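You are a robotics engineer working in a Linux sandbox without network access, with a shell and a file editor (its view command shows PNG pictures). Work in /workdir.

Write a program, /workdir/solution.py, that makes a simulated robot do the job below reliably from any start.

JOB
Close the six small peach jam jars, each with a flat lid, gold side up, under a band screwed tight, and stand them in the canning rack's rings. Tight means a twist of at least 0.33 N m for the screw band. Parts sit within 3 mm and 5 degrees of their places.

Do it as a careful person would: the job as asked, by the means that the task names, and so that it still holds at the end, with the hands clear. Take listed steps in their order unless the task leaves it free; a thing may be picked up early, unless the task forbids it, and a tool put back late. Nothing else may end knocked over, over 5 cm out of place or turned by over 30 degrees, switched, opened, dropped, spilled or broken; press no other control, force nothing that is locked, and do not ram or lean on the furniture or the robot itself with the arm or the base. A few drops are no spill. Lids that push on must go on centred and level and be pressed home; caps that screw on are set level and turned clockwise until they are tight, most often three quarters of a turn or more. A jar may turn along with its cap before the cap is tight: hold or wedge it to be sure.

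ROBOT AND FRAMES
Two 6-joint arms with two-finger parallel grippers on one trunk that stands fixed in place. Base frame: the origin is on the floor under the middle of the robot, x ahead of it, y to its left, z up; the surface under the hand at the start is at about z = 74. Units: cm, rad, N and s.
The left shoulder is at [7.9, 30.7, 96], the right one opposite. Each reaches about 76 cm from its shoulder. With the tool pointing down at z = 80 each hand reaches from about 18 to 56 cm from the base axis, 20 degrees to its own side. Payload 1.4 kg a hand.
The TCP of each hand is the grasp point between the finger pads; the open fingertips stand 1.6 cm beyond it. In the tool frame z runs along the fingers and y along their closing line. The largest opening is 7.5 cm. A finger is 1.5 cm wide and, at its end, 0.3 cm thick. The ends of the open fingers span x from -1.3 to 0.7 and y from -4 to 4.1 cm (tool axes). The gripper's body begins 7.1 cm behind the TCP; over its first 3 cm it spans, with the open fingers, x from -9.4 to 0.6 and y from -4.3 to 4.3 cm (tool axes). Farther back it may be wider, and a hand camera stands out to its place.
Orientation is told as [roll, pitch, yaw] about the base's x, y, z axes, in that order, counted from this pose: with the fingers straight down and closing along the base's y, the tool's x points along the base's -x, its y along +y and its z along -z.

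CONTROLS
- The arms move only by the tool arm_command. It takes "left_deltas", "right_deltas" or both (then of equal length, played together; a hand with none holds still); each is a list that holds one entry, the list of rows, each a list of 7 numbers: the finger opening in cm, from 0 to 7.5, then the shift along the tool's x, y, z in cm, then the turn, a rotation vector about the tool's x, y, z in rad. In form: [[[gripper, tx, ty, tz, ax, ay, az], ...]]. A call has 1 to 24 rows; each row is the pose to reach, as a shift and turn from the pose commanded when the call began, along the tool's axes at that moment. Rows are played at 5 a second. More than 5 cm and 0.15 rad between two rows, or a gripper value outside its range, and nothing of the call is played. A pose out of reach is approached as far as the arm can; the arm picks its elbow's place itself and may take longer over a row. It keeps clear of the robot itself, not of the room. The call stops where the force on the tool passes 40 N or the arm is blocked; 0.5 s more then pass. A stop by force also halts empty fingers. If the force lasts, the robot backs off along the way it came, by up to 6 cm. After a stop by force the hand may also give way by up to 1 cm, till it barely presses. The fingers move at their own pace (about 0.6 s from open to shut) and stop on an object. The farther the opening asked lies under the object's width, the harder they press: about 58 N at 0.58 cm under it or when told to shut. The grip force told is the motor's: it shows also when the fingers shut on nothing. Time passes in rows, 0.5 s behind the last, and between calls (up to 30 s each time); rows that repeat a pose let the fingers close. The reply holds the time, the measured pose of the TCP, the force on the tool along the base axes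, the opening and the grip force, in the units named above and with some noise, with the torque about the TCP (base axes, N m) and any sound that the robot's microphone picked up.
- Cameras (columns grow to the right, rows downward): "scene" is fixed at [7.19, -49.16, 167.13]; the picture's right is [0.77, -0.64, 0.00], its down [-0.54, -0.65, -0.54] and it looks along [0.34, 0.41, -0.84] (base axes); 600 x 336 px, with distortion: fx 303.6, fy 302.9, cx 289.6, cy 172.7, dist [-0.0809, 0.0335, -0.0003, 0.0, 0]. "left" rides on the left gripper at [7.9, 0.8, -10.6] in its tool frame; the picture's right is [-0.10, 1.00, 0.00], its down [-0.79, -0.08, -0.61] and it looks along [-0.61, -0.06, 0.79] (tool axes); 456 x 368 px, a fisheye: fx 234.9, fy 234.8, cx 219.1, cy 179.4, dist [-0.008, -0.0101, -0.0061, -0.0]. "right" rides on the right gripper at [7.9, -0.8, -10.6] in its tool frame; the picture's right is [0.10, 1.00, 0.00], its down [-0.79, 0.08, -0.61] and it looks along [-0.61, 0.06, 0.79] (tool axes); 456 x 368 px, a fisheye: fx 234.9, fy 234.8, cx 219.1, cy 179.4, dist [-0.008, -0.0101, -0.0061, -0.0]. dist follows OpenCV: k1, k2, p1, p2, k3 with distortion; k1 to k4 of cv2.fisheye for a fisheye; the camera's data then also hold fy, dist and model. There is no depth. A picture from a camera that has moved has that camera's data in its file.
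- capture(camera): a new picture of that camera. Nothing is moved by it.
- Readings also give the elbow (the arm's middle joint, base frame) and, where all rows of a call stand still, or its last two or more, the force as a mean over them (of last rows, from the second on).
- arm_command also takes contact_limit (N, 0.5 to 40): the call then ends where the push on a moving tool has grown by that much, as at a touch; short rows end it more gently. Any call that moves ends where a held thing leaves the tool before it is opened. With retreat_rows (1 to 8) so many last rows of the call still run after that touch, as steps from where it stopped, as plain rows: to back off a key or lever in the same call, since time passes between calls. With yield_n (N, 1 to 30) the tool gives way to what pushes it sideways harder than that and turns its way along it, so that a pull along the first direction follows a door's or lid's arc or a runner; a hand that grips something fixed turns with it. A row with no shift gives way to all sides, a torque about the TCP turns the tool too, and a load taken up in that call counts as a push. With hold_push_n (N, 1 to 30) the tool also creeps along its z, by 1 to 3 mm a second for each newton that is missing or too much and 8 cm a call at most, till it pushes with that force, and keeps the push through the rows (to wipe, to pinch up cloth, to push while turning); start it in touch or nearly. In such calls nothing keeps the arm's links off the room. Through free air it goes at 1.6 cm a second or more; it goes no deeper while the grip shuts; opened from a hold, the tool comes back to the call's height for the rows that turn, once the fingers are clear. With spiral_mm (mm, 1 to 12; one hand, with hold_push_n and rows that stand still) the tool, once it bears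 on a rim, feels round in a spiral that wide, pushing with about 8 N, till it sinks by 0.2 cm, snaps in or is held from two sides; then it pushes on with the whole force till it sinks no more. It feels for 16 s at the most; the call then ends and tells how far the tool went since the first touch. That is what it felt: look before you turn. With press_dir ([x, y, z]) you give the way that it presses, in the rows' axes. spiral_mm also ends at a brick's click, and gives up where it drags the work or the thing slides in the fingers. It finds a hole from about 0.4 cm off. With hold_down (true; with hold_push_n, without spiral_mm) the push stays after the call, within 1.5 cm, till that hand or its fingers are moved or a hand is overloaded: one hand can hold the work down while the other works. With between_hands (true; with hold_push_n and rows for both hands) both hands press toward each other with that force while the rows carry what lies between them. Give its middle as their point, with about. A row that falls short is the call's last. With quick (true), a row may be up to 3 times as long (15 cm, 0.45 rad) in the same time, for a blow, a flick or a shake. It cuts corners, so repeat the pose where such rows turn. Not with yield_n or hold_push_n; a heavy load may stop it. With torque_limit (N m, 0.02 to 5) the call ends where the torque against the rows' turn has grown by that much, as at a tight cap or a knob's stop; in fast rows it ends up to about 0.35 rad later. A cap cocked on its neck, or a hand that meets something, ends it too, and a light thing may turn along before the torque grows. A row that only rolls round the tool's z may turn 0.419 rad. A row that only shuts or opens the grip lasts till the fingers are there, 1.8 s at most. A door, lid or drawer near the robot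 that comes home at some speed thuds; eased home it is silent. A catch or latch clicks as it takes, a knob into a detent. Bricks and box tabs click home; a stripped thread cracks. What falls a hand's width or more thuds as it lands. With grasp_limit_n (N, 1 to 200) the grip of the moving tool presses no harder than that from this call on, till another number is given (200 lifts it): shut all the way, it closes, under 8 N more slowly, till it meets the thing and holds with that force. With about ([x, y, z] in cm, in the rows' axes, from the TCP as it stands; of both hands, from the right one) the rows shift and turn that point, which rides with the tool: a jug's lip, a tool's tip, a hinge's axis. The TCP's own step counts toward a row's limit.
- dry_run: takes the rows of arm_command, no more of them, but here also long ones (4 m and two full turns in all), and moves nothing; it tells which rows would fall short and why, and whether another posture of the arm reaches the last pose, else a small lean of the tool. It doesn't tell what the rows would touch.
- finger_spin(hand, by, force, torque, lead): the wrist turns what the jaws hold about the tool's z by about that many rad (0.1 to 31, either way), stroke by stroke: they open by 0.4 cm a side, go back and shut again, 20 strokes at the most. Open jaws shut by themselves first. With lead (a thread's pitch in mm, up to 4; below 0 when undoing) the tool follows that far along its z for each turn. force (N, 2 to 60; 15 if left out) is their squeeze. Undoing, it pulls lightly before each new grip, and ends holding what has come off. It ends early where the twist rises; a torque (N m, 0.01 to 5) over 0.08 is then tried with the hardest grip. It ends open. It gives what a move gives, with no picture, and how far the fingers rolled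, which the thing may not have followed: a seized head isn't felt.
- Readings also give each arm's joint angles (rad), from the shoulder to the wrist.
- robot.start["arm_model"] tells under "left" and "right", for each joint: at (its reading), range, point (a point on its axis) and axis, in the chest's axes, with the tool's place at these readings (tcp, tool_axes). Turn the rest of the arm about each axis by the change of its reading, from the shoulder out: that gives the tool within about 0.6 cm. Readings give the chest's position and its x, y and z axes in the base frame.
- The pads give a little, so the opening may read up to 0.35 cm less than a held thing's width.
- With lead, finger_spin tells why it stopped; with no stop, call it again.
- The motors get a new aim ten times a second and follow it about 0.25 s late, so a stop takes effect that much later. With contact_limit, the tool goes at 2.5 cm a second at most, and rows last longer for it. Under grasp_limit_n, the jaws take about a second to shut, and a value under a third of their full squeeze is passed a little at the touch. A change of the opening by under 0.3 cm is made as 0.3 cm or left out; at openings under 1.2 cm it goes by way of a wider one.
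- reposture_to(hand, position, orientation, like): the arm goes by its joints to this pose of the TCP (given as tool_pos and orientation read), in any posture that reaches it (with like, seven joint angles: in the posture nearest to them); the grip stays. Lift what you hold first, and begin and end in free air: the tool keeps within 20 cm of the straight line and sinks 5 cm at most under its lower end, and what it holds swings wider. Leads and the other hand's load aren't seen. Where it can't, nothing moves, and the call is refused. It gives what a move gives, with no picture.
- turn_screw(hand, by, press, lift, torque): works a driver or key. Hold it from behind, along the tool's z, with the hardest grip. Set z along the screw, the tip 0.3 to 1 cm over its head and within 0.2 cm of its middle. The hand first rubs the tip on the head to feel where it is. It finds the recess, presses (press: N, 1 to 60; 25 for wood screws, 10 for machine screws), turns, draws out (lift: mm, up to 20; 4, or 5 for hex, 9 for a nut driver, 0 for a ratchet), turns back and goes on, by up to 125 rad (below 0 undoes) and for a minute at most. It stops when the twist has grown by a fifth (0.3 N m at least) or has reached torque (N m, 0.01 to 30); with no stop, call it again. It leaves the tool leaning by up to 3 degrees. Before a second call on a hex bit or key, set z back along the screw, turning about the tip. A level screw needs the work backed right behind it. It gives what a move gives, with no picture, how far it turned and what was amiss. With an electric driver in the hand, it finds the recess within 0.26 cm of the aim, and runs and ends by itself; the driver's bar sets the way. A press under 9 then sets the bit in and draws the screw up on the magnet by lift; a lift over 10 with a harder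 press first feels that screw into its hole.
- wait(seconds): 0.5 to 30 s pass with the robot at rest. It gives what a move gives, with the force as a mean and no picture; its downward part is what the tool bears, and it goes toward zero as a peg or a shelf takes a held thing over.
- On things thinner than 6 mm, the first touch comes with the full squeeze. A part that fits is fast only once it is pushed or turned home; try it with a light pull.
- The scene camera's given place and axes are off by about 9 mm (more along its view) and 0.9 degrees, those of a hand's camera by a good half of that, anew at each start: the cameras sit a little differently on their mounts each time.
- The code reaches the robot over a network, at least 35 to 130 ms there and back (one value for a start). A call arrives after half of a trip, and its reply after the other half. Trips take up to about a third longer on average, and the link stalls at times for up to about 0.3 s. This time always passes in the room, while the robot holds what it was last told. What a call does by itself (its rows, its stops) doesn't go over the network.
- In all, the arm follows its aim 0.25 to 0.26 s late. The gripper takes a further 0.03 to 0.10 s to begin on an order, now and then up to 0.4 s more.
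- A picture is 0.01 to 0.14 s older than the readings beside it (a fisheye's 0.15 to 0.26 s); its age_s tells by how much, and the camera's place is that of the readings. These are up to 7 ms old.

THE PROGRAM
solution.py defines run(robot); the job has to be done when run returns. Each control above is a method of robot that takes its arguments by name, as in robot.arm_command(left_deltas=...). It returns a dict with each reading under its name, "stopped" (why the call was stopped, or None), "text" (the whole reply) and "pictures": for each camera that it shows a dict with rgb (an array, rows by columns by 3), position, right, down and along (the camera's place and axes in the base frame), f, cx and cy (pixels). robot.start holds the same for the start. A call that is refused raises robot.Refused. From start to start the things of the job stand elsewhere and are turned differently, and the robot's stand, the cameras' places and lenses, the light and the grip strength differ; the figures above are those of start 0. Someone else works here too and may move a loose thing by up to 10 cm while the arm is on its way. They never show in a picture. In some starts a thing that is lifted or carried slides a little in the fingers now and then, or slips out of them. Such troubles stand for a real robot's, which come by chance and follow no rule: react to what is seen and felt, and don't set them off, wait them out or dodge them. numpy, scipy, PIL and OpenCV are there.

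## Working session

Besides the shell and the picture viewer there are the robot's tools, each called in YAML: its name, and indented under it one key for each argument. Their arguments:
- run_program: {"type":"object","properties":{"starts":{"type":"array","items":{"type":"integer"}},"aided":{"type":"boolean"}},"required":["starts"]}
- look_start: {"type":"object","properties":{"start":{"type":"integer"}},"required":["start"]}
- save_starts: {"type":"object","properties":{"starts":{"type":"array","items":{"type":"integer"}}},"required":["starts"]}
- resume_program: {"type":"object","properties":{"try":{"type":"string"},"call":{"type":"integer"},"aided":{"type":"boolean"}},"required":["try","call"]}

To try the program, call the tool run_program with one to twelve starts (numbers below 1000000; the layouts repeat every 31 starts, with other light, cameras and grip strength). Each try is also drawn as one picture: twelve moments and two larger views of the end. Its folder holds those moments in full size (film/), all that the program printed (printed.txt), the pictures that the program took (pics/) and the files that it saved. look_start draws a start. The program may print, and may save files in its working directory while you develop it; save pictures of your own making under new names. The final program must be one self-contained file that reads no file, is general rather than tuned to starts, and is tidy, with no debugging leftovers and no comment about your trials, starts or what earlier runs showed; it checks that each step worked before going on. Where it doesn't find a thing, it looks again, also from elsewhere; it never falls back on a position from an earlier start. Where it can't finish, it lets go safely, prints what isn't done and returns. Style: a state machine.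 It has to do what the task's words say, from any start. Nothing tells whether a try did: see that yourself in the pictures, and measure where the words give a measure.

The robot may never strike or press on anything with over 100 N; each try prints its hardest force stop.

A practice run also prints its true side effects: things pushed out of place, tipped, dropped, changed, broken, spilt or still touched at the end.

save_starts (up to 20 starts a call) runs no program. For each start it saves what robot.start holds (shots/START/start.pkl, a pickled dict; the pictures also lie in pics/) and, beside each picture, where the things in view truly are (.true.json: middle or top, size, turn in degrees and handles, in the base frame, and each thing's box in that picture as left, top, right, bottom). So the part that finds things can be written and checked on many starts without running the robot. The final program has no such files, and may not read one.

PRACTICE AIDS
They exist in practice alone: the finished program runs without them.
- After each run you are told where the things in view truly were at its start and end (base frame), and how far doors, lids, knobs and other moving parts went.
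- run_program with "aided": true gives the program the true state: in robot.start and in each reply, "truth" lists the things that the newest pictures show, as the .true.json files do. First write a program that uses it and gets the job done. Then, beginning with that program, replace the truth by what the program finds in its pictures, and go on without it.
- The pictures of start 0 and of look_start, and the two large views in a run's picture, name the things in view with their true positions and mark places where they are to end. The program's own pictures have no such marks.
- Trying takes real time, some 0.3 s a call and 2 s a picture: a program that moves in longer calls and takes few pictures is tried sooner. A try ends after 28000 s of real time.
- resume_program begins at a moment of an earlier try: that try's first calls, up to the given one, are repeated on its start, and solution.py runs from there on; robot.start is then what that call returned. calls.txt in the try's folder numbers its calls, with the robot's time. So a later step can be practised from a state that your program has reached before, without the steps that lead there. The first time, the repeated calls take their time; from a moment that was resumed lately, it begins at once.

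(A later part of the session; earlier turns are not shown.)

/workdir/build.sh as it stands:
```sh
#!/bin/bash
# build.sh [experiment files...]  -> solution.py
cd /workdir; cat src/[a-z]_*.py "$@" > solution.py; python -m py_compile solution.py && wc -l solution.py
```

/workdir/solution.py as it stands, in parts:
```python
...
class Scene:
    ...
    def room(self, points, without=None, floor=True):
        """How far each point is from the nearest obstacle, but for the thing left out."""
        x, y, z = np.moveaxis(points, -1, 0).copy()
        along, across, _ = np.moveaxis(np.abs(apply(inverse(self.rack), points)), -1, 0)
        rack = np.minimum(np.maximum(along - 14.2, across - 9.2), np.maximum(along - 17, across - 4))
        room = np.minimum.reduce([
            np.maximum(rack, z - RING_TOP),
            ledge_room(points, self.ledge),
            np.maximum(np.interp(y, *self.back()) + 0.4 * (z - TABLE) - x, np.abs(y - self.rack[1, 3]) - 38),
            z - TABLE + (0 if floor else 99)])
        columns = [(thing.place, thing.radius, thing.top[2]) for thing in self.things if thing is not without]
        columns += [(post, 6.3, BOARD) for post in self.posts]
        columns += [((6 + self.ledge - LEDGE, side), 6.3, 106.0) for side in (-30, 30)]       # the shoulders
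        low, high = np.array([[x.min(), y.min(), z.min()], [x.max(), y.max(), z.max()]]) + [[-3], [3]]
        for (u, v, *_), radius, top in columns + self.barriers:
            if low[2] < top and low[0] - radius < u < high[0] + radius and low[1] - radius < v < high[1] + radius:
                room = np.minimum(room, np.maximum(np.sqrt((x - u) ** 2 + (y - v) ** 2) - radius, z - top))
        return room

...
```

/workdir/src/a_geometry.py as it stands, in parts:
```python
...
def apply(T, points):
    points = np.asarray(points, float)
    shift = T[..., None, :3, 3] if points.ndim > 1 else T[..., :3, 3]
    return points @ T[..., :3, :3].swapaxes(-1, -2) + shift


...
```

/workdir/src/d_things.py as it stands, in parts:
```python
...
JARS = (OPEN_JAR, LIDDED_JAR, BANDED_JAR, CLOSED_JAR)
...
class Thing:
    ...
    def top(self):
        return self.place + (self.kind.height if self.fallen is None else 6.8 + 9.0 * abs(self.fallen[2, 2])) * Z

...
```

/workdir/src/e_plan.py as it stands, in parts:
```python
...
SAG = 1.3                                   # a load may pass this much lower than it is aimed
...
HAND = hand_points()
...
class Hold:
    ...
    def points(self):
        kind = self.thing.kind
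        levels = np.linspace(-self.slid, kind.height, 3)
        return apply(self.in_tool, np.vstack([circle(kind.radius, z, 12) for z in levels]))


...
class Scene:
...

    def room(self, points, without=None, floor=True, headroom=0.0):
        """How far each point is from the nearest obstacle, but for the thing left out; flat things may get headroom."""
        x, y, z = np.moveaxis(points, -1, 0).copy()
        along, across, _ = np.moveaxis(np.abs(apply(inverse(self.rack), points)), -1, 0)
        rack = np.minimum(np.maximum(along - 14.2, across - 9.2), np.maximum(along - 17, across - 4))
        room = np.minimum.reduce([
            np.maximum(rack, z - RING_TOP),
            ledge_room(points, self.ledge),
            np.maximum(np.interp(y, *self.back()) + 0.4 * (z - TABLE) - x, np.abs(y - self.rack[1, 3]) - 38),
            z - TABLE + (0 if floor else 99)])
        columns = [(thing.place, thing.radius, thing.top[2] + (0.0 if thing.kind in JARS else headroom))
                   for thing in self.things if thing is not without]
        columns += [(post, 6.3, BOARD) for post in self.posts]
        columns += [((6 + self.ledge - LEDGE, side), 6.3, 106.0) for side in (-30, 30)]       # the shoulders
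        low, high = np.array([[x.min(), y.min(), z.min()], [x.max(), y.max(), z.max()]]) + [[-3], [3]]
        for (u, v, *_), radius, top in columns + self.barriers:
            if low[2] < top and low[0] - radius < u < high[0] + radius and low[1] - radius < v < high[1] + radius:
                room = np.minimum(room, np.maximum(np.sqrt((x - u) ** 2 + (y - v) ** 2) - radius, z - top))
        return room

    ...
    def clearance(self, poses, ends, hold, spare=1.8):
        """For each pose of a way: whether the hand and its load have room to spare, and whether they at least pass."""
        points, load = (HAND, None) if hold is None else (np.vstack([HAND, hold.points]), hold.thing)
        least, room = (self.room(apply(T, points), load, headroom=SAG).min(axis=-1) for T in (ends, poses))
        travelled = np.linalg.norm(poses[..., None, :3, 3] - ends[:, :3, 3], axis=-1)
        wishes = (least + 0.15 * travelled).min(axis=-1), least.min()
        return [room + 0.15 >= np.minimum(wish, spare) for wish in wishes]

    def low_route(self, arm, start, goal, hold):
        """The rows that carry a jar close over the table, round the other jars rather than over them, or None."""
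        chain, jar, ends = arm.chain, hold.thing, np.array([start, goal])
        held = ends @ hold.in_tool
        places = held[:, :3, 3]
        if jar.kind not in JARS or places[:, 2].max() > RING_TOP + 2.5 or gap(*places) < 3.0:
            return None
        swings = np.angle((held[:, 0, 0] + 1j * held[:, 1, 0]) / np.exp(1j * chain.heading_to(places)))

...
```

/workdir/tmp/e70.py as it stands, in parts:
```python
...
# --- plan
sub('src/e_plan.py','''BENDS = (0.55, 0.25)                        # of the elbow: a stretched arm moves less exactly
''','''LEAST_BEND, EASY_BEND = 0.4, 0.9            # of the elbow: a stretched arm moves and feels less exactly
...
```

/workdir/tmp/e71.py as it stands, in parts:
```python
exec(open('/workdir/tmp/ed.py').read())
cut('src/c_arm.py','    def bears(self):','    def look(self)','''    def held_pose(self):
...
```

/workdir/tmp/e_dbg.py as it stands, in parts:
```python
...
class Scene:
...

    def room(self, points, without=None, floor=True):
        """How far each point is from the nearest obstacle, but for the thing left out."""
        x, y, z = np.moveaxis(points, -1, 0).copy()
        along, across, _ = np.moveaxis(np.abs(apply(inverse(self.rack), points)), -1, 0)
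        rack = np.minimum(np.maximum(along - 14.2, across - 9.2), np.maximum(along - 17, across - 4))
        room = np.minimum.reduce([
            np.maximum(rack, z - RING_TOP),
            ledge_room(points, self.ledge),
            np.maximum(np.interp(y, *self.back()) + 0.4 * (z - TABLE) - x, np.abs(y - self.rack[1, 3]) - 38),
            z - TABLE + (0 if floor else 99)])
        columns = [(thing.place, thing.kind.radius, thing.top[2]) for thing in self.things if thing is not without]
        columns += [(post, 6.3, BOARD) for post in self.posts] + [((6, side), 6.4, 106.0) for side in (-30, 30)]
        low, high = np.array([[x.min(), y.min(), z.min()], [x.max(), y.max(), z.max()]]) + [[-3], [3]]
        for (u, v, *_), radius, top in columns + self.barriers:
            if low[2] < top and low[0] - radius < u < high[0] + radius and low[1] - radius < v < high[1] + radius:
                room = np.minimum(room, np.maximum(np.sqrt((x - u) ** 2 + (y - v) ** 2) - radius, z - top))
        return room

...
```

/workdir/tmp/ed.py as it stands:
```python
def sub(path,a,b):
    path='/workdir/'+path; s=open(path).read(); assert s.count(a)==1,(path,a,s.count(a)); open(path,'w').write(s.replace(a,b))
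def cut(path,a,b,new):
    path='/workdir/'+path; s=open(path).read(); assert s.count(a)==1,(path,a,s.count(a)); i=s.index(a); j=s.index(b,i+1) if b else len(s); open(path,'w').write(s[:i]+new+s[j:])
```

```bash
cd /workdir && python3 - <<'EOF'
exec(open('tmp/ed.py').read())
sub('src/e_plan.py','''    def room(self, points, without=None, floor=True, headroom=0.0):
        """How far each point is from the nearest obstacle, but for the thing left out; flat things may get headroom."""''','''    def room(self, points, without=None, floor=True):
        """How far each point is from the nearest obstacle, but for the thing left out."""''')
sub('src/e_plan.py','''        columns = [(thing.place, thing.radius, thing.top[2] + (0.0 if thing.kind in JARS else headroom))
                   for thing in self.things if thing is not without]
''','''        columns = [(thing.place, thing.radius, thing.top[2]) for thing in self.things if thing is not without]
''')
cut('src/e_plan.py','''        points, load = (HAND, None) if hold is None''','''    def low_route(''','''        travelled = np.linalg.norm(poses[..., None, :3, 3] - ends[:, :3, 3], axis=-1)

        def clear(points, sag, spare):
            least, room = (self.room(apply(T, points) - sag * Z, hold and hold.thing).min(-1) for T in (ends, poses))
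            wishes = (least + 0.15 * travelled).min(axis=-1), least.min()
            return np.array([room + 0.15 >= np.minimum(wish, spare) for wish in wishes])

        if hold is None:
            return clear(HAND, 0.0, spare)
        return clear(np.vstack([HAND, hold.points]), 0.0, spare) & clear(hold.points[:12], SAG, 0.6)

''')
EOF
sed -n '/def clearance/,/def low_route/p' src/e_plan.py; ./build.sh; (timeout 500 python3 tmp/fake.py 13 0 1 2 3 5 & timeout 500 python3 tmp/fake.py 6 8 10 12 14 19; wait) | grep -v "All six"
```

```text
    def clearance(self, poses, ends, hold, spare=1.8):
        """For each pose of a way: whether the hand and its load have room to spare, and whether they at least pass."""
        travelled = np.linalg.norm(poses[..., None, :3, 3] - ends[:, :3, 3], axis=-1)

        def clear(points, sag, spare):
            least, room = (self.room(apply(T, points) - sag * Z, hold and hold.thing).min(-1) for T in (ends, poses))
            wishes = (least + 0.15 * travelled).min(axis=-1), least.min()
            return np.array([room + 0.15 >= np.minimum(wish, spare) for wish in wishes])

        if hold is None:
            return clear(HAND, 0.0, spare)
        return clear(np.vstack([HAND, hold.points]), 0.0, spare) & clear(hold.points[:12], SAG, 0.6)

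    def low_route(self, arm, start, goal, hold):
2339 solution.py
BIG ROW 4.380715839193641 0.1524839220350308 follow try_to_go
BIG ROW 4.465966062197046 0.15248392203503133 follow try_to_go
BIG ROW 4.312934410654333 0.15957716757471704 follow try_to_go
calibrate: the left arm has fallen short
BIG ROW 4.38090659838201 0.15337779803536633 follow try_to_go
BIG ROW 4.380906598382002 0.17310865089347255 follow try_to_go
BIG ROW 4.32261418456976 0.18533923230355037 follow try_to_go
BIG ROW 4.353248262752307 0.1777508497289177 follow try_to_go
calibrate: the left arm has fallen short
BIG ROW 4.380906598382092 0.15337779803531762 follow try_to_go
BIG ROW 4.380906598382067 0.17310865089349683 follow try_to_go
BIG ROW 4.322614184569305 0.18533923230355595 follow try_to_go
BIG ROW 4.353248262752977 0.1777508497289175 follow try_to_go
calibrate: the left arm has fallen short
BIG ROW 4.380906598382107 0.15337779803532375 follow try_to_go
BIG ROW 4.380906598382081 0.17310865089348565 follow try_to_go
BIG ROW 4.322614184569291 0.18533923230355878 follow try_to_go
BIG ROW 4.353248262752478 0.1777508497289125 follow try_to_go
calibrate: the left arm has fallen short
BIG ROW 4.38090659838208 0.15337779803530707 follow try_to_go
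BIG ROW 4.380906598382068 0.17310865089350327 follow try_to_go
BIG ROW 4.322614184569195 0.18533923230355698 follow try_to_go
BIG ROW 4.3532482627534534 0.1777508497289147 follow try_to_go
calibrate: the left arm has fallen short
BIG ROW 4.380906598382065 0.15337779803526866 follow try_to_go
BIG ROW 4.380906598382035 0.17310865089351296 follow try_to_go
BIG ROW 4.322614184568791 0.18533923230357294 follow try_to_go
BIG ROW 4.353248262753486 0.17775084972889987 follow try_to_go
calibrate: the left arm has fallen short
BIG ROW 4.380906598382094 0.15337779803526477 follow try_to_go
BIG ROW 4.380906598382078 0.1731086508935162 follow try_to_go
BIG ROW 4.322614184568761 0.18533923230356936 follow try_to_go
BIG ROW 4.3532482627535245 0.1777508497289039 follow try_to_go
calibrate: the left arm has fallen short
BIG ROW 4.3809065983820865 0.1533777980353088 follow try_to_go
BIG ROW 4.380906598382061 0.17310865089349048 follow try_to_go
BIG ROW 4.322614184569118 0.18533923230356897 follow try_to_go
BIG ROW 4.3532482627528895 0.1777508497289148 follow try_to_go
calibrate: the left arm has fallen short
BIG ROW 4.380906598382221 0.15337779803526924 follow try_to_go
BIG ROW 4.380906598382199 0.1731086508935123 follow try_to_go
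BIG ROW 4.322614184568923 0.18533923230356544 follow try_to_go
BIG ROW 4.35324826275272 0.17775084972892138 follow try_to_go
calibrate: the left arm has fallen short
BIG ROW 4.380906598382193 0.15337779803524967 follow try_to_go
BIG ROW 4.380906598382167 0.17310865089351474 follow try_to_go
BIG ROW 4.322614184568548 0.18533923230357208 follow try_to_go
BIG ROW 4.3532482627536995 0.17775084972891292 follow try_to_go
calibrate: the left arm has fallen short
BIG ROW 4.380906598381956 0.15337779803537385 follow try_to_go
BIG ROW 4.380906598381934 0.17310865089347102 follow try_to_go
BIG ROW 4.322614184569858 0.18533923230355312 follow try_to_go
BIG ROW 4.353248262752237 0.1777508497289063 follow try_to_go
calibrate: the left arm has fallen short
BIG ROW 4.3809065983821505 0.15337779803529378 follow try_to_go
BIG ROW 4.380906598382119 0.17310865089349983 follow try_to_go
BIG ROW 4.322614184569079 0.18533923230357255 follow try_to_go
BIG ROW 4.353248262753175 0.17775084972890126 follow try_to_go
calibrate: the left arm has fallen short
BIG ROW 4.380906598382262 0.15337779803521615 follow try_to_go
BIG ROW 4.380906598382259 0.1731086508935232 follow try_to_go
BIG ROW 4.322614184568171 0.18533923230358587 follow try_to_go
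BIG ROW 4.353248262753739 0.177750849728912 follow try_to_go
calibrate: the left arm has fallen short
BIG ROW 4.380906598382296 0.15337779803524787 follow try_to_go
BIG ROW 4.380906598382287 0.17310865089350833 follow try_to_go
BIG ROW 4.322614184568471 0.18533923230357333 follow try_to_go
BIG ROW 4.35324826275361 0.1777508497289171 follow try_to_go
calibrate: the left arm has fallen short
BIG ROW 4.380906598382132 0.15337779803531615 follow try_to_go
BIG ROW 4.380906598382121 0.1731086508934992 follow try_to_go
BIG ROW 4.322614184569391 0.1853392323035565 follow try_to_go
BIG ROW 4.353248262752625 0.17775084972890598 follow try_to_go
calibrate: the left arm has fallen short
BIG ROW 4.380906598382267 0.15337779803526144 follow try_to_go
BIG ROW 4.380906598382246 0.17310865089351418 follow try_to_go
BIG ROW 4.322614184568789 0.1853392323035659 follow try_to_go
BIG ROW 4.35324826275321 0.177750849728905 follow try_to_go
calibrate: the left arm has fallen short
BIG ROW 4.380906598382238 0.15337779803530774 follow try_to_go
BIG ROW 4.3809065983822295 0.17310865089349944 follow try_to_go
BIG ROW 4.322614184569216 0.18533923230355534 follow try_to_go
BIG ROW 4.35324826275288 0.1777508497289031 follow try_to_go
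calibrate: the left arm has fallen short
BIG ROW 4.3809065983821975 0.1533777980352374 follow try_to_go
BIG ROW 4.38090659838218 0.17310865089352392 follow try_to_go
BIG ROW 4.322614184568454 0.1853392323035779 follow try_to_go
BIG ROW 4.353248262754012 0.17775084972889882 follow try_to_go
calibrate: the left arm has fallen short
BIG ROW 4.380906598382053 0.15337779803531595 follow try_to_go
BIG ROW 4.380906598382027 0.1731086508934954 follow try_to_go
BIG ROW 4.322614184569248 0.18533923230355343 follow try_to_go
BIG ROW 4.353248262753095 0.17775084972891408 follow try_to_go
calibrate: the left arm has fallen short
BIG ROW 4.380906598382167 0.15337779803524704 follow try_to_go
BIG ROW 4.380906598382157 0.17310865089351302 follow try_to_go
BIG ROW 4.322614184568539 0.18533923230357294 follow try_to_go
BIG ROW 4.353248262753566 0.17775084972890395 follow try_to_go
calibrate: the left arm has fallen short
BIG ROW 4.380906598382248 0.15337779803526294 follow try_to_go
BIG ROW 4.380906598382231 0.1731086508935151 follow try_to_go
BIG ROW 4.322614184568808 0.18533923230356955 follow try_to_go
BIG ROW 4.353248262753545 0.17775084972891045 follow try_to_go
calibrate: the left arm has fallen short
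BIG ROW 4.380906598382044 0.1533777980353375 follow try_to_go
BIG ROW 4.3809065983820235 0.17310865089347663 follow try_to_go
BIG ROW 4.322614184569448 0.18533923230355662 follow try_to_go
BIG ROW 4.353248262752428 0.17775084972891345 follow try_to_go
calibrate: the left arm has fallen short
BIG ROW 4.380906598382298 0.15337779803524 follow try_to_go
BIG ROW 4.38090659838229 0.173108650893528 follow try_to_go
BIG ROW 4.322614184568626 0.18533923230356805 follow try_to_go
BIG ROW 4.353248262753893 0.17775084972891 follow try_to_go
calibrate: the left arm has fallen short
BIG ROW 4.3809065983820386 0.15337779803530474 follow try_to_go
BIG ROW 4.380906598382014 0.17310865089349026 follow try_to_go
BIG ROW 4.322614184569008 0.18533923230357277 follow try_to_go
BIG ROW 4.35324826275278 0.1777508497289042 follow try_to_go
calibrate: the left arm has fallen short
BIG ROW 4.3809065983822135 0.15337779803526896 follow try_to_go
BIG ROW 4.380906598382194 0.17310865089351754 follow try_to_go
BIG ROW 4.322614184568941 0.18533923230356092 follow try_to_go
BIG ROW 4.353248262752906 0.17775084972891897 follow try_to_go
calibrate: the left arm has fallen short
BIG ROW 4.380906598381938 0.15337779803531712 follow try_to_go
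BIG ROW 4.380906598381915 0.17310865089349836 follow try_to_go
BIG ROW 4.322614184569228 0.1853392323035579 follow try_to_go
BIG ROW 4.353248262752836 0.17775084972891447 follow try_to_go
calibrate: the left arm has fallen short
BIG ROW 4.3809065983822295 0.15337779803526358 follow try_to_go
BIG ROW 4.380906598382201 0.17310865089350963 follow try_to_go
BIG ROW 4.3226141845687955 0.18533923230356805 follow try_to_go
BIG ROW 4.353248262753101 0.17775084972890934 follow try_to_go
calibrate: the left arm has fallen short
BIG ROW 4.380906598382272 0.1533777980352475 follow try_to_go
BIG ROW 4.380906598382258 0.1731086508935194 follow try_to_go
BIG ROW 4.32261418456858 0.18533923230357066 follow try_to_go
BIG ROW 4.353248262753187 0.17775084972889602 follow try_to_go
calibrate: the left arm has fallen short
BIG ROW 3.5998675025761564 0.17700888943401114 move rise
Not done: 6 of the jars are not closed tight, 6 do not stand in the rack.BIG ROW 4.325398914254987 0.15953824167519226 follow try_to_go
BIG ROW 4.464329847023799 0.1595382416751922 follow try_to_go
BIG ROW 4.225114020861137 0.16070623053140043 follow try_to_go
BIG ROW 4.2533218968836275 0.17779146278888422 follow try_to_go
BIG ROW 4.4276983969959485 0.177791462788884 follow try_to_go
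BIG ROW 4.427698396995935 0.19818422018804058 follow try_to_go
BIG ROW 4.3962395175436395 0.19818422018803966 follow try_to_go
calibrate: the left arm has fallen short
calibrate: a pose is out of the left arm's reach
calibrate: a pose is out of the left arm's reach
calibrate: a pose is out of the left arm's reach
calibrate: a pose is out of the left arm's reach
calibrate: a pose is out of the left arm's reach
calibrate: a pose is out of the left arm's reach
calibrate: a pose is out of the left arm's reach
calibrate: a pose is out of the left arm's reach
calibrate: a pose is out of the left arm's reach
calibrate: a pose is out of the left arm's reach
calibrate: a pose is out of the left arm's reach
calibrate: a pose is out of the left arm's reach
calibrate: a pose is out of the left arm's reach
calibrate: a pose is out of the left arm's reach
calibrate: a pose is out of the left arm's reach
calibrate: a pose is out of the left arm's reach
calibrate: a pose is out of the left arm's reach
calibrate: a pose is out of the left arm's reach
calibrate: a pose is out of the left arm's reach
calibrate: a pose is out of the left arm's reach
calibrate: a pose is out of the left arm's reach
calibrate: a pose is out of the left arm's reach
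calibrate: a pose is out of the left arm's reach
calibrate: a pose is out of the left arm's reach
calibrate: a pose is out of the left arm's reach
calibrate: a pose is out of the left arm's reach
calibrate: a pose is out of the left arm's reach
Not done: 6 of the jars are not closed tight, 6 do not stand in the rack.
13 calls 12 0s
BIG ROW 3.1230093588314256 0.19414290041807808 follow try_to_go
BIG ROW 4.485892638791606 0.16533444021839983 follow try_to_go
BIG ROW 4.299681785165058 0.18388484518756376 follow try_to_go
BIG ROW 4.122360002962946 0.18530434544154303 follow try_to_go
BIG ROW 4.496027974157665 0.16177636797519587 follow try_to_go
calibrate: the left arm has fallen short
calibrate: the left arm finds no free way
calibrate: the left arm finds no free way
calibrate: the left arm finds no free way
calibrate: the left arm finds no free way
calibrate: the left arm finds no free way
calibrate: the left arm finds no free way
calibrate: the left arm finds no free way
calibrate: the left arm finds no free way
calibrate: the left arm finds no free way
calibrate: the left arm finds no free way
calibrate: the left arm finds no free way
calibrate: the left arm finds no free way
calibrate: the left arm finds no free way
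calibrate: the left arm finds no free way
calibrate: the left arm finds no free way
calibrate: the left arm finds no free way
calibrate: the left arm finds no free way
calibrate: the left arm finds no free way
calibrate: the left arm finds no free way
calibrate: the left arm finds no free way
calibrate: the left arm finds no free way
calibrate: the left arm finds no free way
calibrate: the left arm finds no free way
calibrate: the left arm finds no free way
calibrate: the left arm finds no free way
calibrate: the left arm finds no free way
calibrate: the left arm finds no free way
Not done: 6 of the jars are not closed tight, 6 do not stand in the rack.
0 calls 15 0s
calibrate: the left arm finds no free way
calibrate: the left arm finds no free way
calibrate: the left arm finds no free way
calibrate: the left arm finds no free way
calibrate: the left arm finds no free way
calibrate: the left arm finds no free way
calibrate: the left arm finds no free way
calibrate: the left arm finds no free way
calibrate: the left arm finds no free way
calibrate: the left arm finds no free way
calibrate: the left arm finds no free way
calibrate: the left arm finds no free way
calibrate: the left arm finds no free way
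calibrate: the left arm finds no free way
calibrate: the left arm finds no free way
calibrate: the left arm finds no free way
calibrate: the left arm finds no free way
calibrate: the left arm finds no free way
calibrate: the left arm finds no free way
calibrate: the left arm finds no free way
calibrate: the left arm finds no free way
calibrate: the left arm finds no free way
calibrate: the left arm finds no free way
calibrate: the left arm finds no free way
calibrate: the left arm finds no free way
calibrate: the left arm finds no free way
calibrate: the left arm finds no free way
calibrate: the left arm finds no free way
Not done: 6 of the jars are not closed tight, 6 do not stand in the rack.
1 calls 3 0s
BIG ROW 3.530457299353104 0.19043306051292086 follow try_to_go
BIG ROW 4.288354664959357 0.19043306051292108 follow try_to_go
BIG ROW 4.265325436506033 0.191894995354355 follow try_to_go
BIG ROW 4.155854143671912 0.19189499535435522 follow try_to_go
BIG ROW 2.3377474883153893 0.17530435426441116 follow try_to_go
BIG ROW 4.482842704675268 0.1603763030069917 follow try_to_go
BIG ROW 4.41366675426317 0.16037630300699182 follow try_to_go
calibrate: the left arm has fallen short
BIG ROW 4.385071936065823 0.19623839419812078 follow try_to_go
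BIG ROW 4.3850719360658275 0.19741405945768123 follow try_to_go
BIG ROW 4.056810588955649 0.19741405945768098 follow try_to_go
BIG ROW 3.993396720342131 0.1500738330285347 follow try_to_go
calibrate: the left arm has fallen short
BIG ROW 4.385071936067592 0.1962383941980967 follow try_to_go
BIG ROW 4.385071936067594 0.1974140594576466 follow try_to_go
BIG ROW 4.056810588955548 0.19741405945764784 follow try_to_go
BIG ROW 3.993396720342279 0.15007383302852914 follow try_to_go
calibrate: the left arm has fallen short
BIG ROW 4.385071936090781 0.19623839419755731 follow try_to_go
BIG ROW 4.385071936090791 0.19741405945689247 follow try_to_go
BIG ROW 4.056810588955118 0.1974140594568931 follow try_to_go
< truncated lines 279-337 >
...5071936065867 0.1974140594576479 follow try_to_go
BIG ROW 4.056810588955642 0.1974140594576479 follow try_to_go
BIG ROW 3.993396720342293 0.15007383302853103 follow try_to_go
calibrate: the left arm has fallen short
BIG ROW 4.385071936065922 0.19623839419808825 follow try_to_go
BIG ROW 4.38507193606593 0.19741405945763893 follow try_to_go
BIG ROW 4.056810588955691 0.19741405945763993 follow try_to_go
BIG ROW 3.9933967203422127 0.15007383302854463 follow try_to_go
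calibrate: the left arm has fallen short
BIG ROW 4.385071936069425 0.19623839419811265 follow try_to_go
BIG ROW 4.385071936069429 0.19741405945763088 follow try_to_go
BIG ROW 4.056810588955344 0.19741405945763102 follow try_to_go
BIG ROW 3.9933967203420635 0.15007383302855107 follow try_to_go
calibrate: the left arm has fallen short
BIG ROW 4.3850719360665185 0.19623839419809277 follow try_to_go
BIG ROW 4.385071936066522 0.19741405945764004 follow try_to_go
BIG ROW 4.05681058895564 0.19741405945764143 follow try_to_go
BIG ROW 3.9933967203422878 0.15007383302854257 follow try_to_go
calibrate: the left arm has fallen short
BIG ROW 4.385071936066961 0.1962383941980594 follow try_to_go
BIG ROW 4.385071936066957 0.1974140594576304 follow try_to_go
BIG ROW 4.056810588955671 0.19741405945763107 follow try_to_go
BIG ROW 3.993396720342294 0.15007383302854801 follow try_to_go
calibrate: the left arm has fallen short
BIG ROW 4.385071936067616 0.19623839419803982 follow try_to_go
BIG ROW 4.3850719360676225 0.19741405945758617 follow try_to_go
BIG ROW 4.05681058895568 0.19741405945758747 follow try_to_go
BIG ROW 3.9933967203425023 0.15007383302855698 follow try_to_go
calibrate: the left arm has fallen short
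BIG ROW 4.385071936089812 0.19623839419750538 follow try_to_go
BIG ROW 4.385071936089816 0.19741405945684448 follow try_to_go
BIG ROW 4.0568105889553445 0.19741405945684537 follow try_to_go
BIG ROW 3.993396720346901 0.15007383302884197 follow try_to_go
calibrate: the left arm has fallen short
BIG ROW 4.385071936065741 0.19623839419806208 follow try_to_go
BIG ROW 4.385071936065763 0.1974140594576337 follow try_to_go
BIG ROW 4.056810588955797 0.19741405945763432 follow try_to_go
BIG ROW 3.9933967203423646 0.15007383302855834 follow try_to_go
calibrate: the left arm has fallen short
BIG ROW 4.385071936065739 0.1962383941980894 follow try_to_go
BIG ROW 4.385071936065748 0.19741405945764182 follow try_to_go
BIG ROW 4.0568105889556945 0.19741405945764315 follow try_to_go
BIG ROW 3.993396720342214 0.1500738330285414 follow try_to_go
calibrate: the left arm has fallen short
BIG ROW 4.3850719360664945 0.19623839419806488 follow try_to_go
BIG ROW 4.385071936066523 0.19741405945763374 follow try_to_go
BIG ROW 4.056810588955715 0.1974140594576351 follow try_to_go
BIG ROW 3.9933967203422194 0.15007383302854999 follow try_to_go
calibrate: the left arm has fallen short
BIG ROW 4.385071936064295 0.19623839419812555 follow try_to_go
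BIG ROW 4.385071936064304 0.19741405945769674 follow try_to_go
BIG ROW 4.0568105889556865 0.19741405945769752 follow try_to_go
BIG ROW 3.993396720342064 0.15007383302852176 follow try_to_go
calibrate: the left arm has fallen short
BIG ROW 4.3850719360682895 0.19623839419809133 follow try_to_go
BIG ROW 4.38507193606829 0.19741405945761722 follow try_to_go
BIG ROW 4.056810588955458 0.1974140594576177 follow try_to_go
BIG ROW 3.9933967203424605 0.15007383302854607 follow try_to_go
calibrate: the left arm has fallen short
BIG ROW 4.385071936065595 0.1962383941981025 follow try_to_go
BIG ROW 4.3850719360656 0.19741405945765556 follow try_to_go
BIG ROW 4.056810588955718 0.19741405945765597 follow try_to_go
BIG ROW 3.99339672034215 0.1500738330285352 follow try_to_go
calibrate: the left arm has fallen short
Not done: 6 of the jars are not closed tight, 6 do not stand in the rack.
2 calls 314 0s
calibrate: a pose is out of the left arm's reach
calibrate: a pose is out of the left arm's reach
calibrate: a pose is out of the left arm's reach
calibrate: a pose is out of the left arm's reach
calibrate: a pose is out of the left arm's reach
calibrate: a pose is out of the left arm's reach
calibrate: a pose is out of the left arm's reach
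calibrate: a pose is out of the left arm's reach
calibrate: a pose is out of the left arm's reach
calibrate: a pose is out of the left arm's reach
calibrate: a pose is out of the left arm's reach
calibrate: a pose is out of the left arm's reach
calibrate: a pose is out of the left arm's reach
calibrate: a pose is out of the left arm's reach
calibrate: a pose is out of the left arm's reach
calibrate: a pose is out of the left arm's reach
calibrate: a pose is out of the left arm's reach
calibrate: a pose is out of the left arm's reach
calibrate: a pose is out of the left arm's reach
calibrate: a pose is out of the left arm's reach
calibrate: a pose is out of the left arm's reach
calibrate: a pose is out of the left arm's reach
calibrate: a pose is out of the left arm's reach
calibrate: a pose is out of the left arm's reach
calibrate: a pose is out of the left arm's reach
calibrate: a pose is out of the left arm's reach
calibrate: a pose is out of the left arm's reach
calibrate: a pose is out of the left arm's reach
Not done: 6 of the jars are not closed tight, 6 do not stand in the rack.
3 calls 3 0s
calibrate: a pose is out of the left arm's reach
calibrate: a pose is out of the left arm's reach
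calibrate: a pose is out of the left arm's reach
calibrate: a pose is out of the left arm's reach
calibrate: a pose is out of the left arm's reach
calibrate: a pose is out of the left arm's reach
calibrate: a pose is out of the left arm's reach
calibrate: a pose is out of the left arm's reach
calibrate: a pose is out of the left arm's reach
calibrate: a pose is out of the left arm's reach
calibrate: a pose is out of the left arm's reach
calibrate: a pose is out of the left arm's reach
calibrate: a pose is out of the left arm's reach
calibrate: a pose is out of the left arm's reach
calibrate: a pose is out of the left arm's reach
calibrate: a pose is out of the left arm's reach
calibrate: a pose is out of the left arm's reach
calibrate: a pose is out of the left arm's reach
calibrate: a pose is out of the left arm's reach
calibrate: a pose is out of the left arm's reach
calibrate: a pose is out of the left arm's reach
calibrate: a pose is out of the left arm's reach
calibrate: a pose is out of the left arm's reach
calibrate: a pose is out of the left arm's reach
calibrate: a pose is out of the left arm's reach
calibrate: a pose is out of the left arm's reach
calibrate: a pose is out of the left arm's reach
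calibrate: a pose is out of the left arm's reach
Not done: 6 of the jars are not closed tight, 6 do not stand in the rack.
5 calls 3 0s

6 calls 204 0s
BIG ROW 3.792185303777581 0.191566610515006 follow try_to_go
BIG ROW 4.490516927293956 0.16942748874810376 follow try_to_go
BIG ROW 4.468360240055626 0.17472489553472817 follow try_to_go
BIG ROW 3.7264180970604333 0.17472489553472798 follow try_to_go
BIG ROW 4.452307351987565 0.169447940538085 follow try_to_go
calibrate: the left arm has fallen short
calibrate: a pose is out of the left arm's reach
calibrate: a pose is out of the left arm's reach
calibrate: a pose is out of the left arm's reach
calibrate: a pose is out of the left arm's reach
calibrate: a pose is out of the left arm's reach
calibrate: a pose is out of the left arm's reach
calibrate: a pose is out of the left arm's reach
calibrate: a pose is out of the left arm's reach
calibrate: a pose is out of the left arm's reach
calibrate: a pose is out of the left arm's reach
calibrate: a pose is out of the left arm's reach
calibrate: a pose is out of the left arm's reach
calibrate: a pose is out of the left arm's reach
calibrate: a pose is out of the left arm's reach
calibrate: a pose is out of the left arm's reach
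calibrate: a pose is out of the left arm's reach
calibrate: a pose is out of the left arm's reach
calibrate: a pose is out of the left arm's reach
calibrate: a pose is out of the left arm's reach
calibrate: a pose is out of the left arm's reach
calibrate: a pose is out of the left arm's reach
calibrate: a pose is out of the left arm's reach
calibrate: a pose is out of the left arm's reach
calibrate: a pose is out of the left arm's reach
calibrate: a pose is out of the left arm's reach
calibrate: a pose is out of the left arm's reach
calibrate: a pose is out of the left arm's reach
Not done: 6 of the jars are not closed tight, 6 do not stand in the rack.
8 calls 16 0s
BIG ROW 3.689407628973709 0.18663378601120403 follow try_to_go
BIG ROW 4.486325438945798 0.18663378601120312 follow try_to_go
BIG ROW 4.300933748102196 0.18899767956266222 follow try_to_go
BIG ROW 2.6288158849245797 0.17772886840610472 follow try_to_go
BIG ROW 4.423168552672227 0.177728868406104 follow try_to_go
calibrate: the left arm has fallen short
calibrate: a pose is out of the left arm's reach
calibrate: a pose is out of the left arm's reach
calibrate: a pose is out of the left arm's reach
calibrate: a pose is out of the left arm's reach
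calibrate: a pose is out of the left arm's reach
calibrate: a pose is out of the left arm's reach
calibrate: a pose is out of the left arm's reach
calibrate: a pose is out of the left arm's reach
calibrate: a pose is out of the left arm's reach
calibrate: a pose is out of the left arm's reach
calibrate: a pose is out of the left arm's reach
calibrate: a pose is out of the left arm's reach
calibrate: a pose is out of the left arm's reach
calibrate: a pose is out of the left arm's reach
calibrate: a pose is out of the left arm's reach
calibrate: a pose is out of the left arm's reach
calibrate: a pose is out of the left arm's reach
calibrate: a pose is out of the left arm's reach
calibrate: a pose is out of the left arm's reach
calibrate: a pose is out of the left arm's reach
calibrate: a pose is out of the left arm's reach
calibrate: a pose is out of the left arm's reach
calibrate: a pose is out of the left arm's reach
calibrate: a pose is out of the left arm's reach
calibrate: a pose is out of the left arm's reach
calibrate: a pose is out of the left arm's reach
calibrate: a pose is out of the left arm's reach
Not done: 6 of the jars are not closed tight, 6 do not stand in the rack.
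10 calls 15 0s
BIG ROW 3.8021301593460866 0.19885160480795916 follow try_to_go
BIG ROW 4.383263361433179 0.20747130796226326 follow try_to_go
BIG ROW 4.280250631646707 0.17696496811962023 follow try_to_go
BIG ROW 4.358199196915237 0.17000735187636648 follow try_to_go
BIG ROW 4.475072917610027 0.15917202547215567 follow try_to_go
BIG ROW 4.422010178473404 0.15917202547215664 follow try_to_go
calibrate: the left arm has fallen short
calibrate: a pose is out of the left arm's reach
calibrate: a pose is out of the left arm's reach
calibrate: a pose is out of the left arm's reach
calibrate: a pose is out of the left arm's reach
calibrate: a pose is out of the left arm's reach
calibrate: a pose is out of the left arm's reach
calibrate: a pose is out of the left arm's reach
calibrate: a pose is out of the left arm's reach
calibrate: a pose is out of the left arm's reach
calibrate: a pose is out of the left arm's reach
calibrate: a pose is out of the left arm's reach
calibrate: a pose is out of the left arm's reach
calibrate: a pose is out of the left arm's reach
calibrate: a pose is out of the left arm's reach
calibrate: a pose is out of the left arm's reach
calibrate: a pose is out of the left arm's reach
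calibrate: a pose is out of the left arm's reach
calibrate: a pose is out of the left arm's reach
calibrate: a pose is out of the left arm's reach
calibrate: a pose is out of the left arm's reach
calibrate: a pose is out of the left arm's reach
calibrate: a pose is out of the left arm's reach
calibrate: a pose is out of the left arm's reach
calibrate: a pose is out of the left arm's reach
calibrate: a pose is out of the left arm's reach
calibrate: a pose is out of the left arm's reach
calibrate: a pose is out of the left arm's reach
Not done: 6 of the jars are not closed tight, 6 do not stand in the rack.
12 calls 16 0s
calibrate: the left arm finds no free way
calibrate: the left arm finds no free way
calibrate: the left arm finds no free way
calibrate: the left arm finds no free way
calibrate: the left arm finds no free way
calibrate: the left arm finds no free way
calibrate: the left arm finds no free way
calibrate: the left arm finds no free way
calibrate: the left arm finds no free way
calibrate: the left arm finds no free way
calibrate: the left arm finds no free way
calibrate: the left arm finds no free way
calibrate: the left arm finds no free way
calibrate: the left arm finds no free way
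calibrate: the left arm finds no free way
calibrate: the left arm finds no free way
calibrate: the left arm finds no free way
calibrate: the left arm finds no free way
calibrate: the left arm finds no free way
calibrate: the left arm finds no free way
calibrate: the left arm finds no free way
calibrate: the left arm finds no free way
calibrate: the left arm finds no free way
calibrate: the left arm finds no free way
calibrate: the left arm finds no free way
calibrate: the left arm finds no free way
calibrate: the left arm finds no free way
calibrate: the left arm finds no free way
Not done: 6 of the jars are not closed tight, 6 do not stand in the rack.
14 calls 3 0s
BIG ROW 3.3995865830075553 0.18356881450960377 follow try_to_go
BIG ROW 4.428040646185239 0.18356881450960302 follow try_to_go
BIG ROW 4.49408305306227 0.20311269853713676 follow try_to_go
BIG ROW 4.494083053062297 0.1666907133174528 follow try_to_go
BIG ROW 4.3722284210865965 0.16669071331745267 follow try_to_go
calibrate: the left arm has fallen short
calibrate: the left arm finds no free way
calibrate: the left arm finds no free way
calibrate: the left arm finds no free way
calibrate: the left arm finds no free way
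calibrate: the left arm finds no free way
calibrate: the left arm finds no free way
calibrate: the left arm finds no free way
calibrate: the left arm finds no free way
calibrate: the left arm finds no free way
calibrate: the left arm finds no free way
calibrate: the left arm finds no free way
calibrate: the left arm finds no free way
calibrate: the left arm finds no free way
calibrate: the left arm finds no free way
calibrate: the left arm finds no free way
calibrate: the left arm finds no free way
calibrate: the left arm finds no free way
calibrate: the left arm finds no free way
calibrate: the left arm finds no free way
calibrate: the left arm finds no free way
calibrate: the left arm finds no free way
calibrate: the left arm finds no free way
calibrate: the left arm finds no free way
calibrate: the left arm finds no free way
calibrate: the left arm finds no free way
calibrate: the left arm finds no free way
calibrate: the left arm finds no free way
Not done: 6 of the jars are not closed tight, 6 do not stand in the rack.
19 calls 14 0s
```

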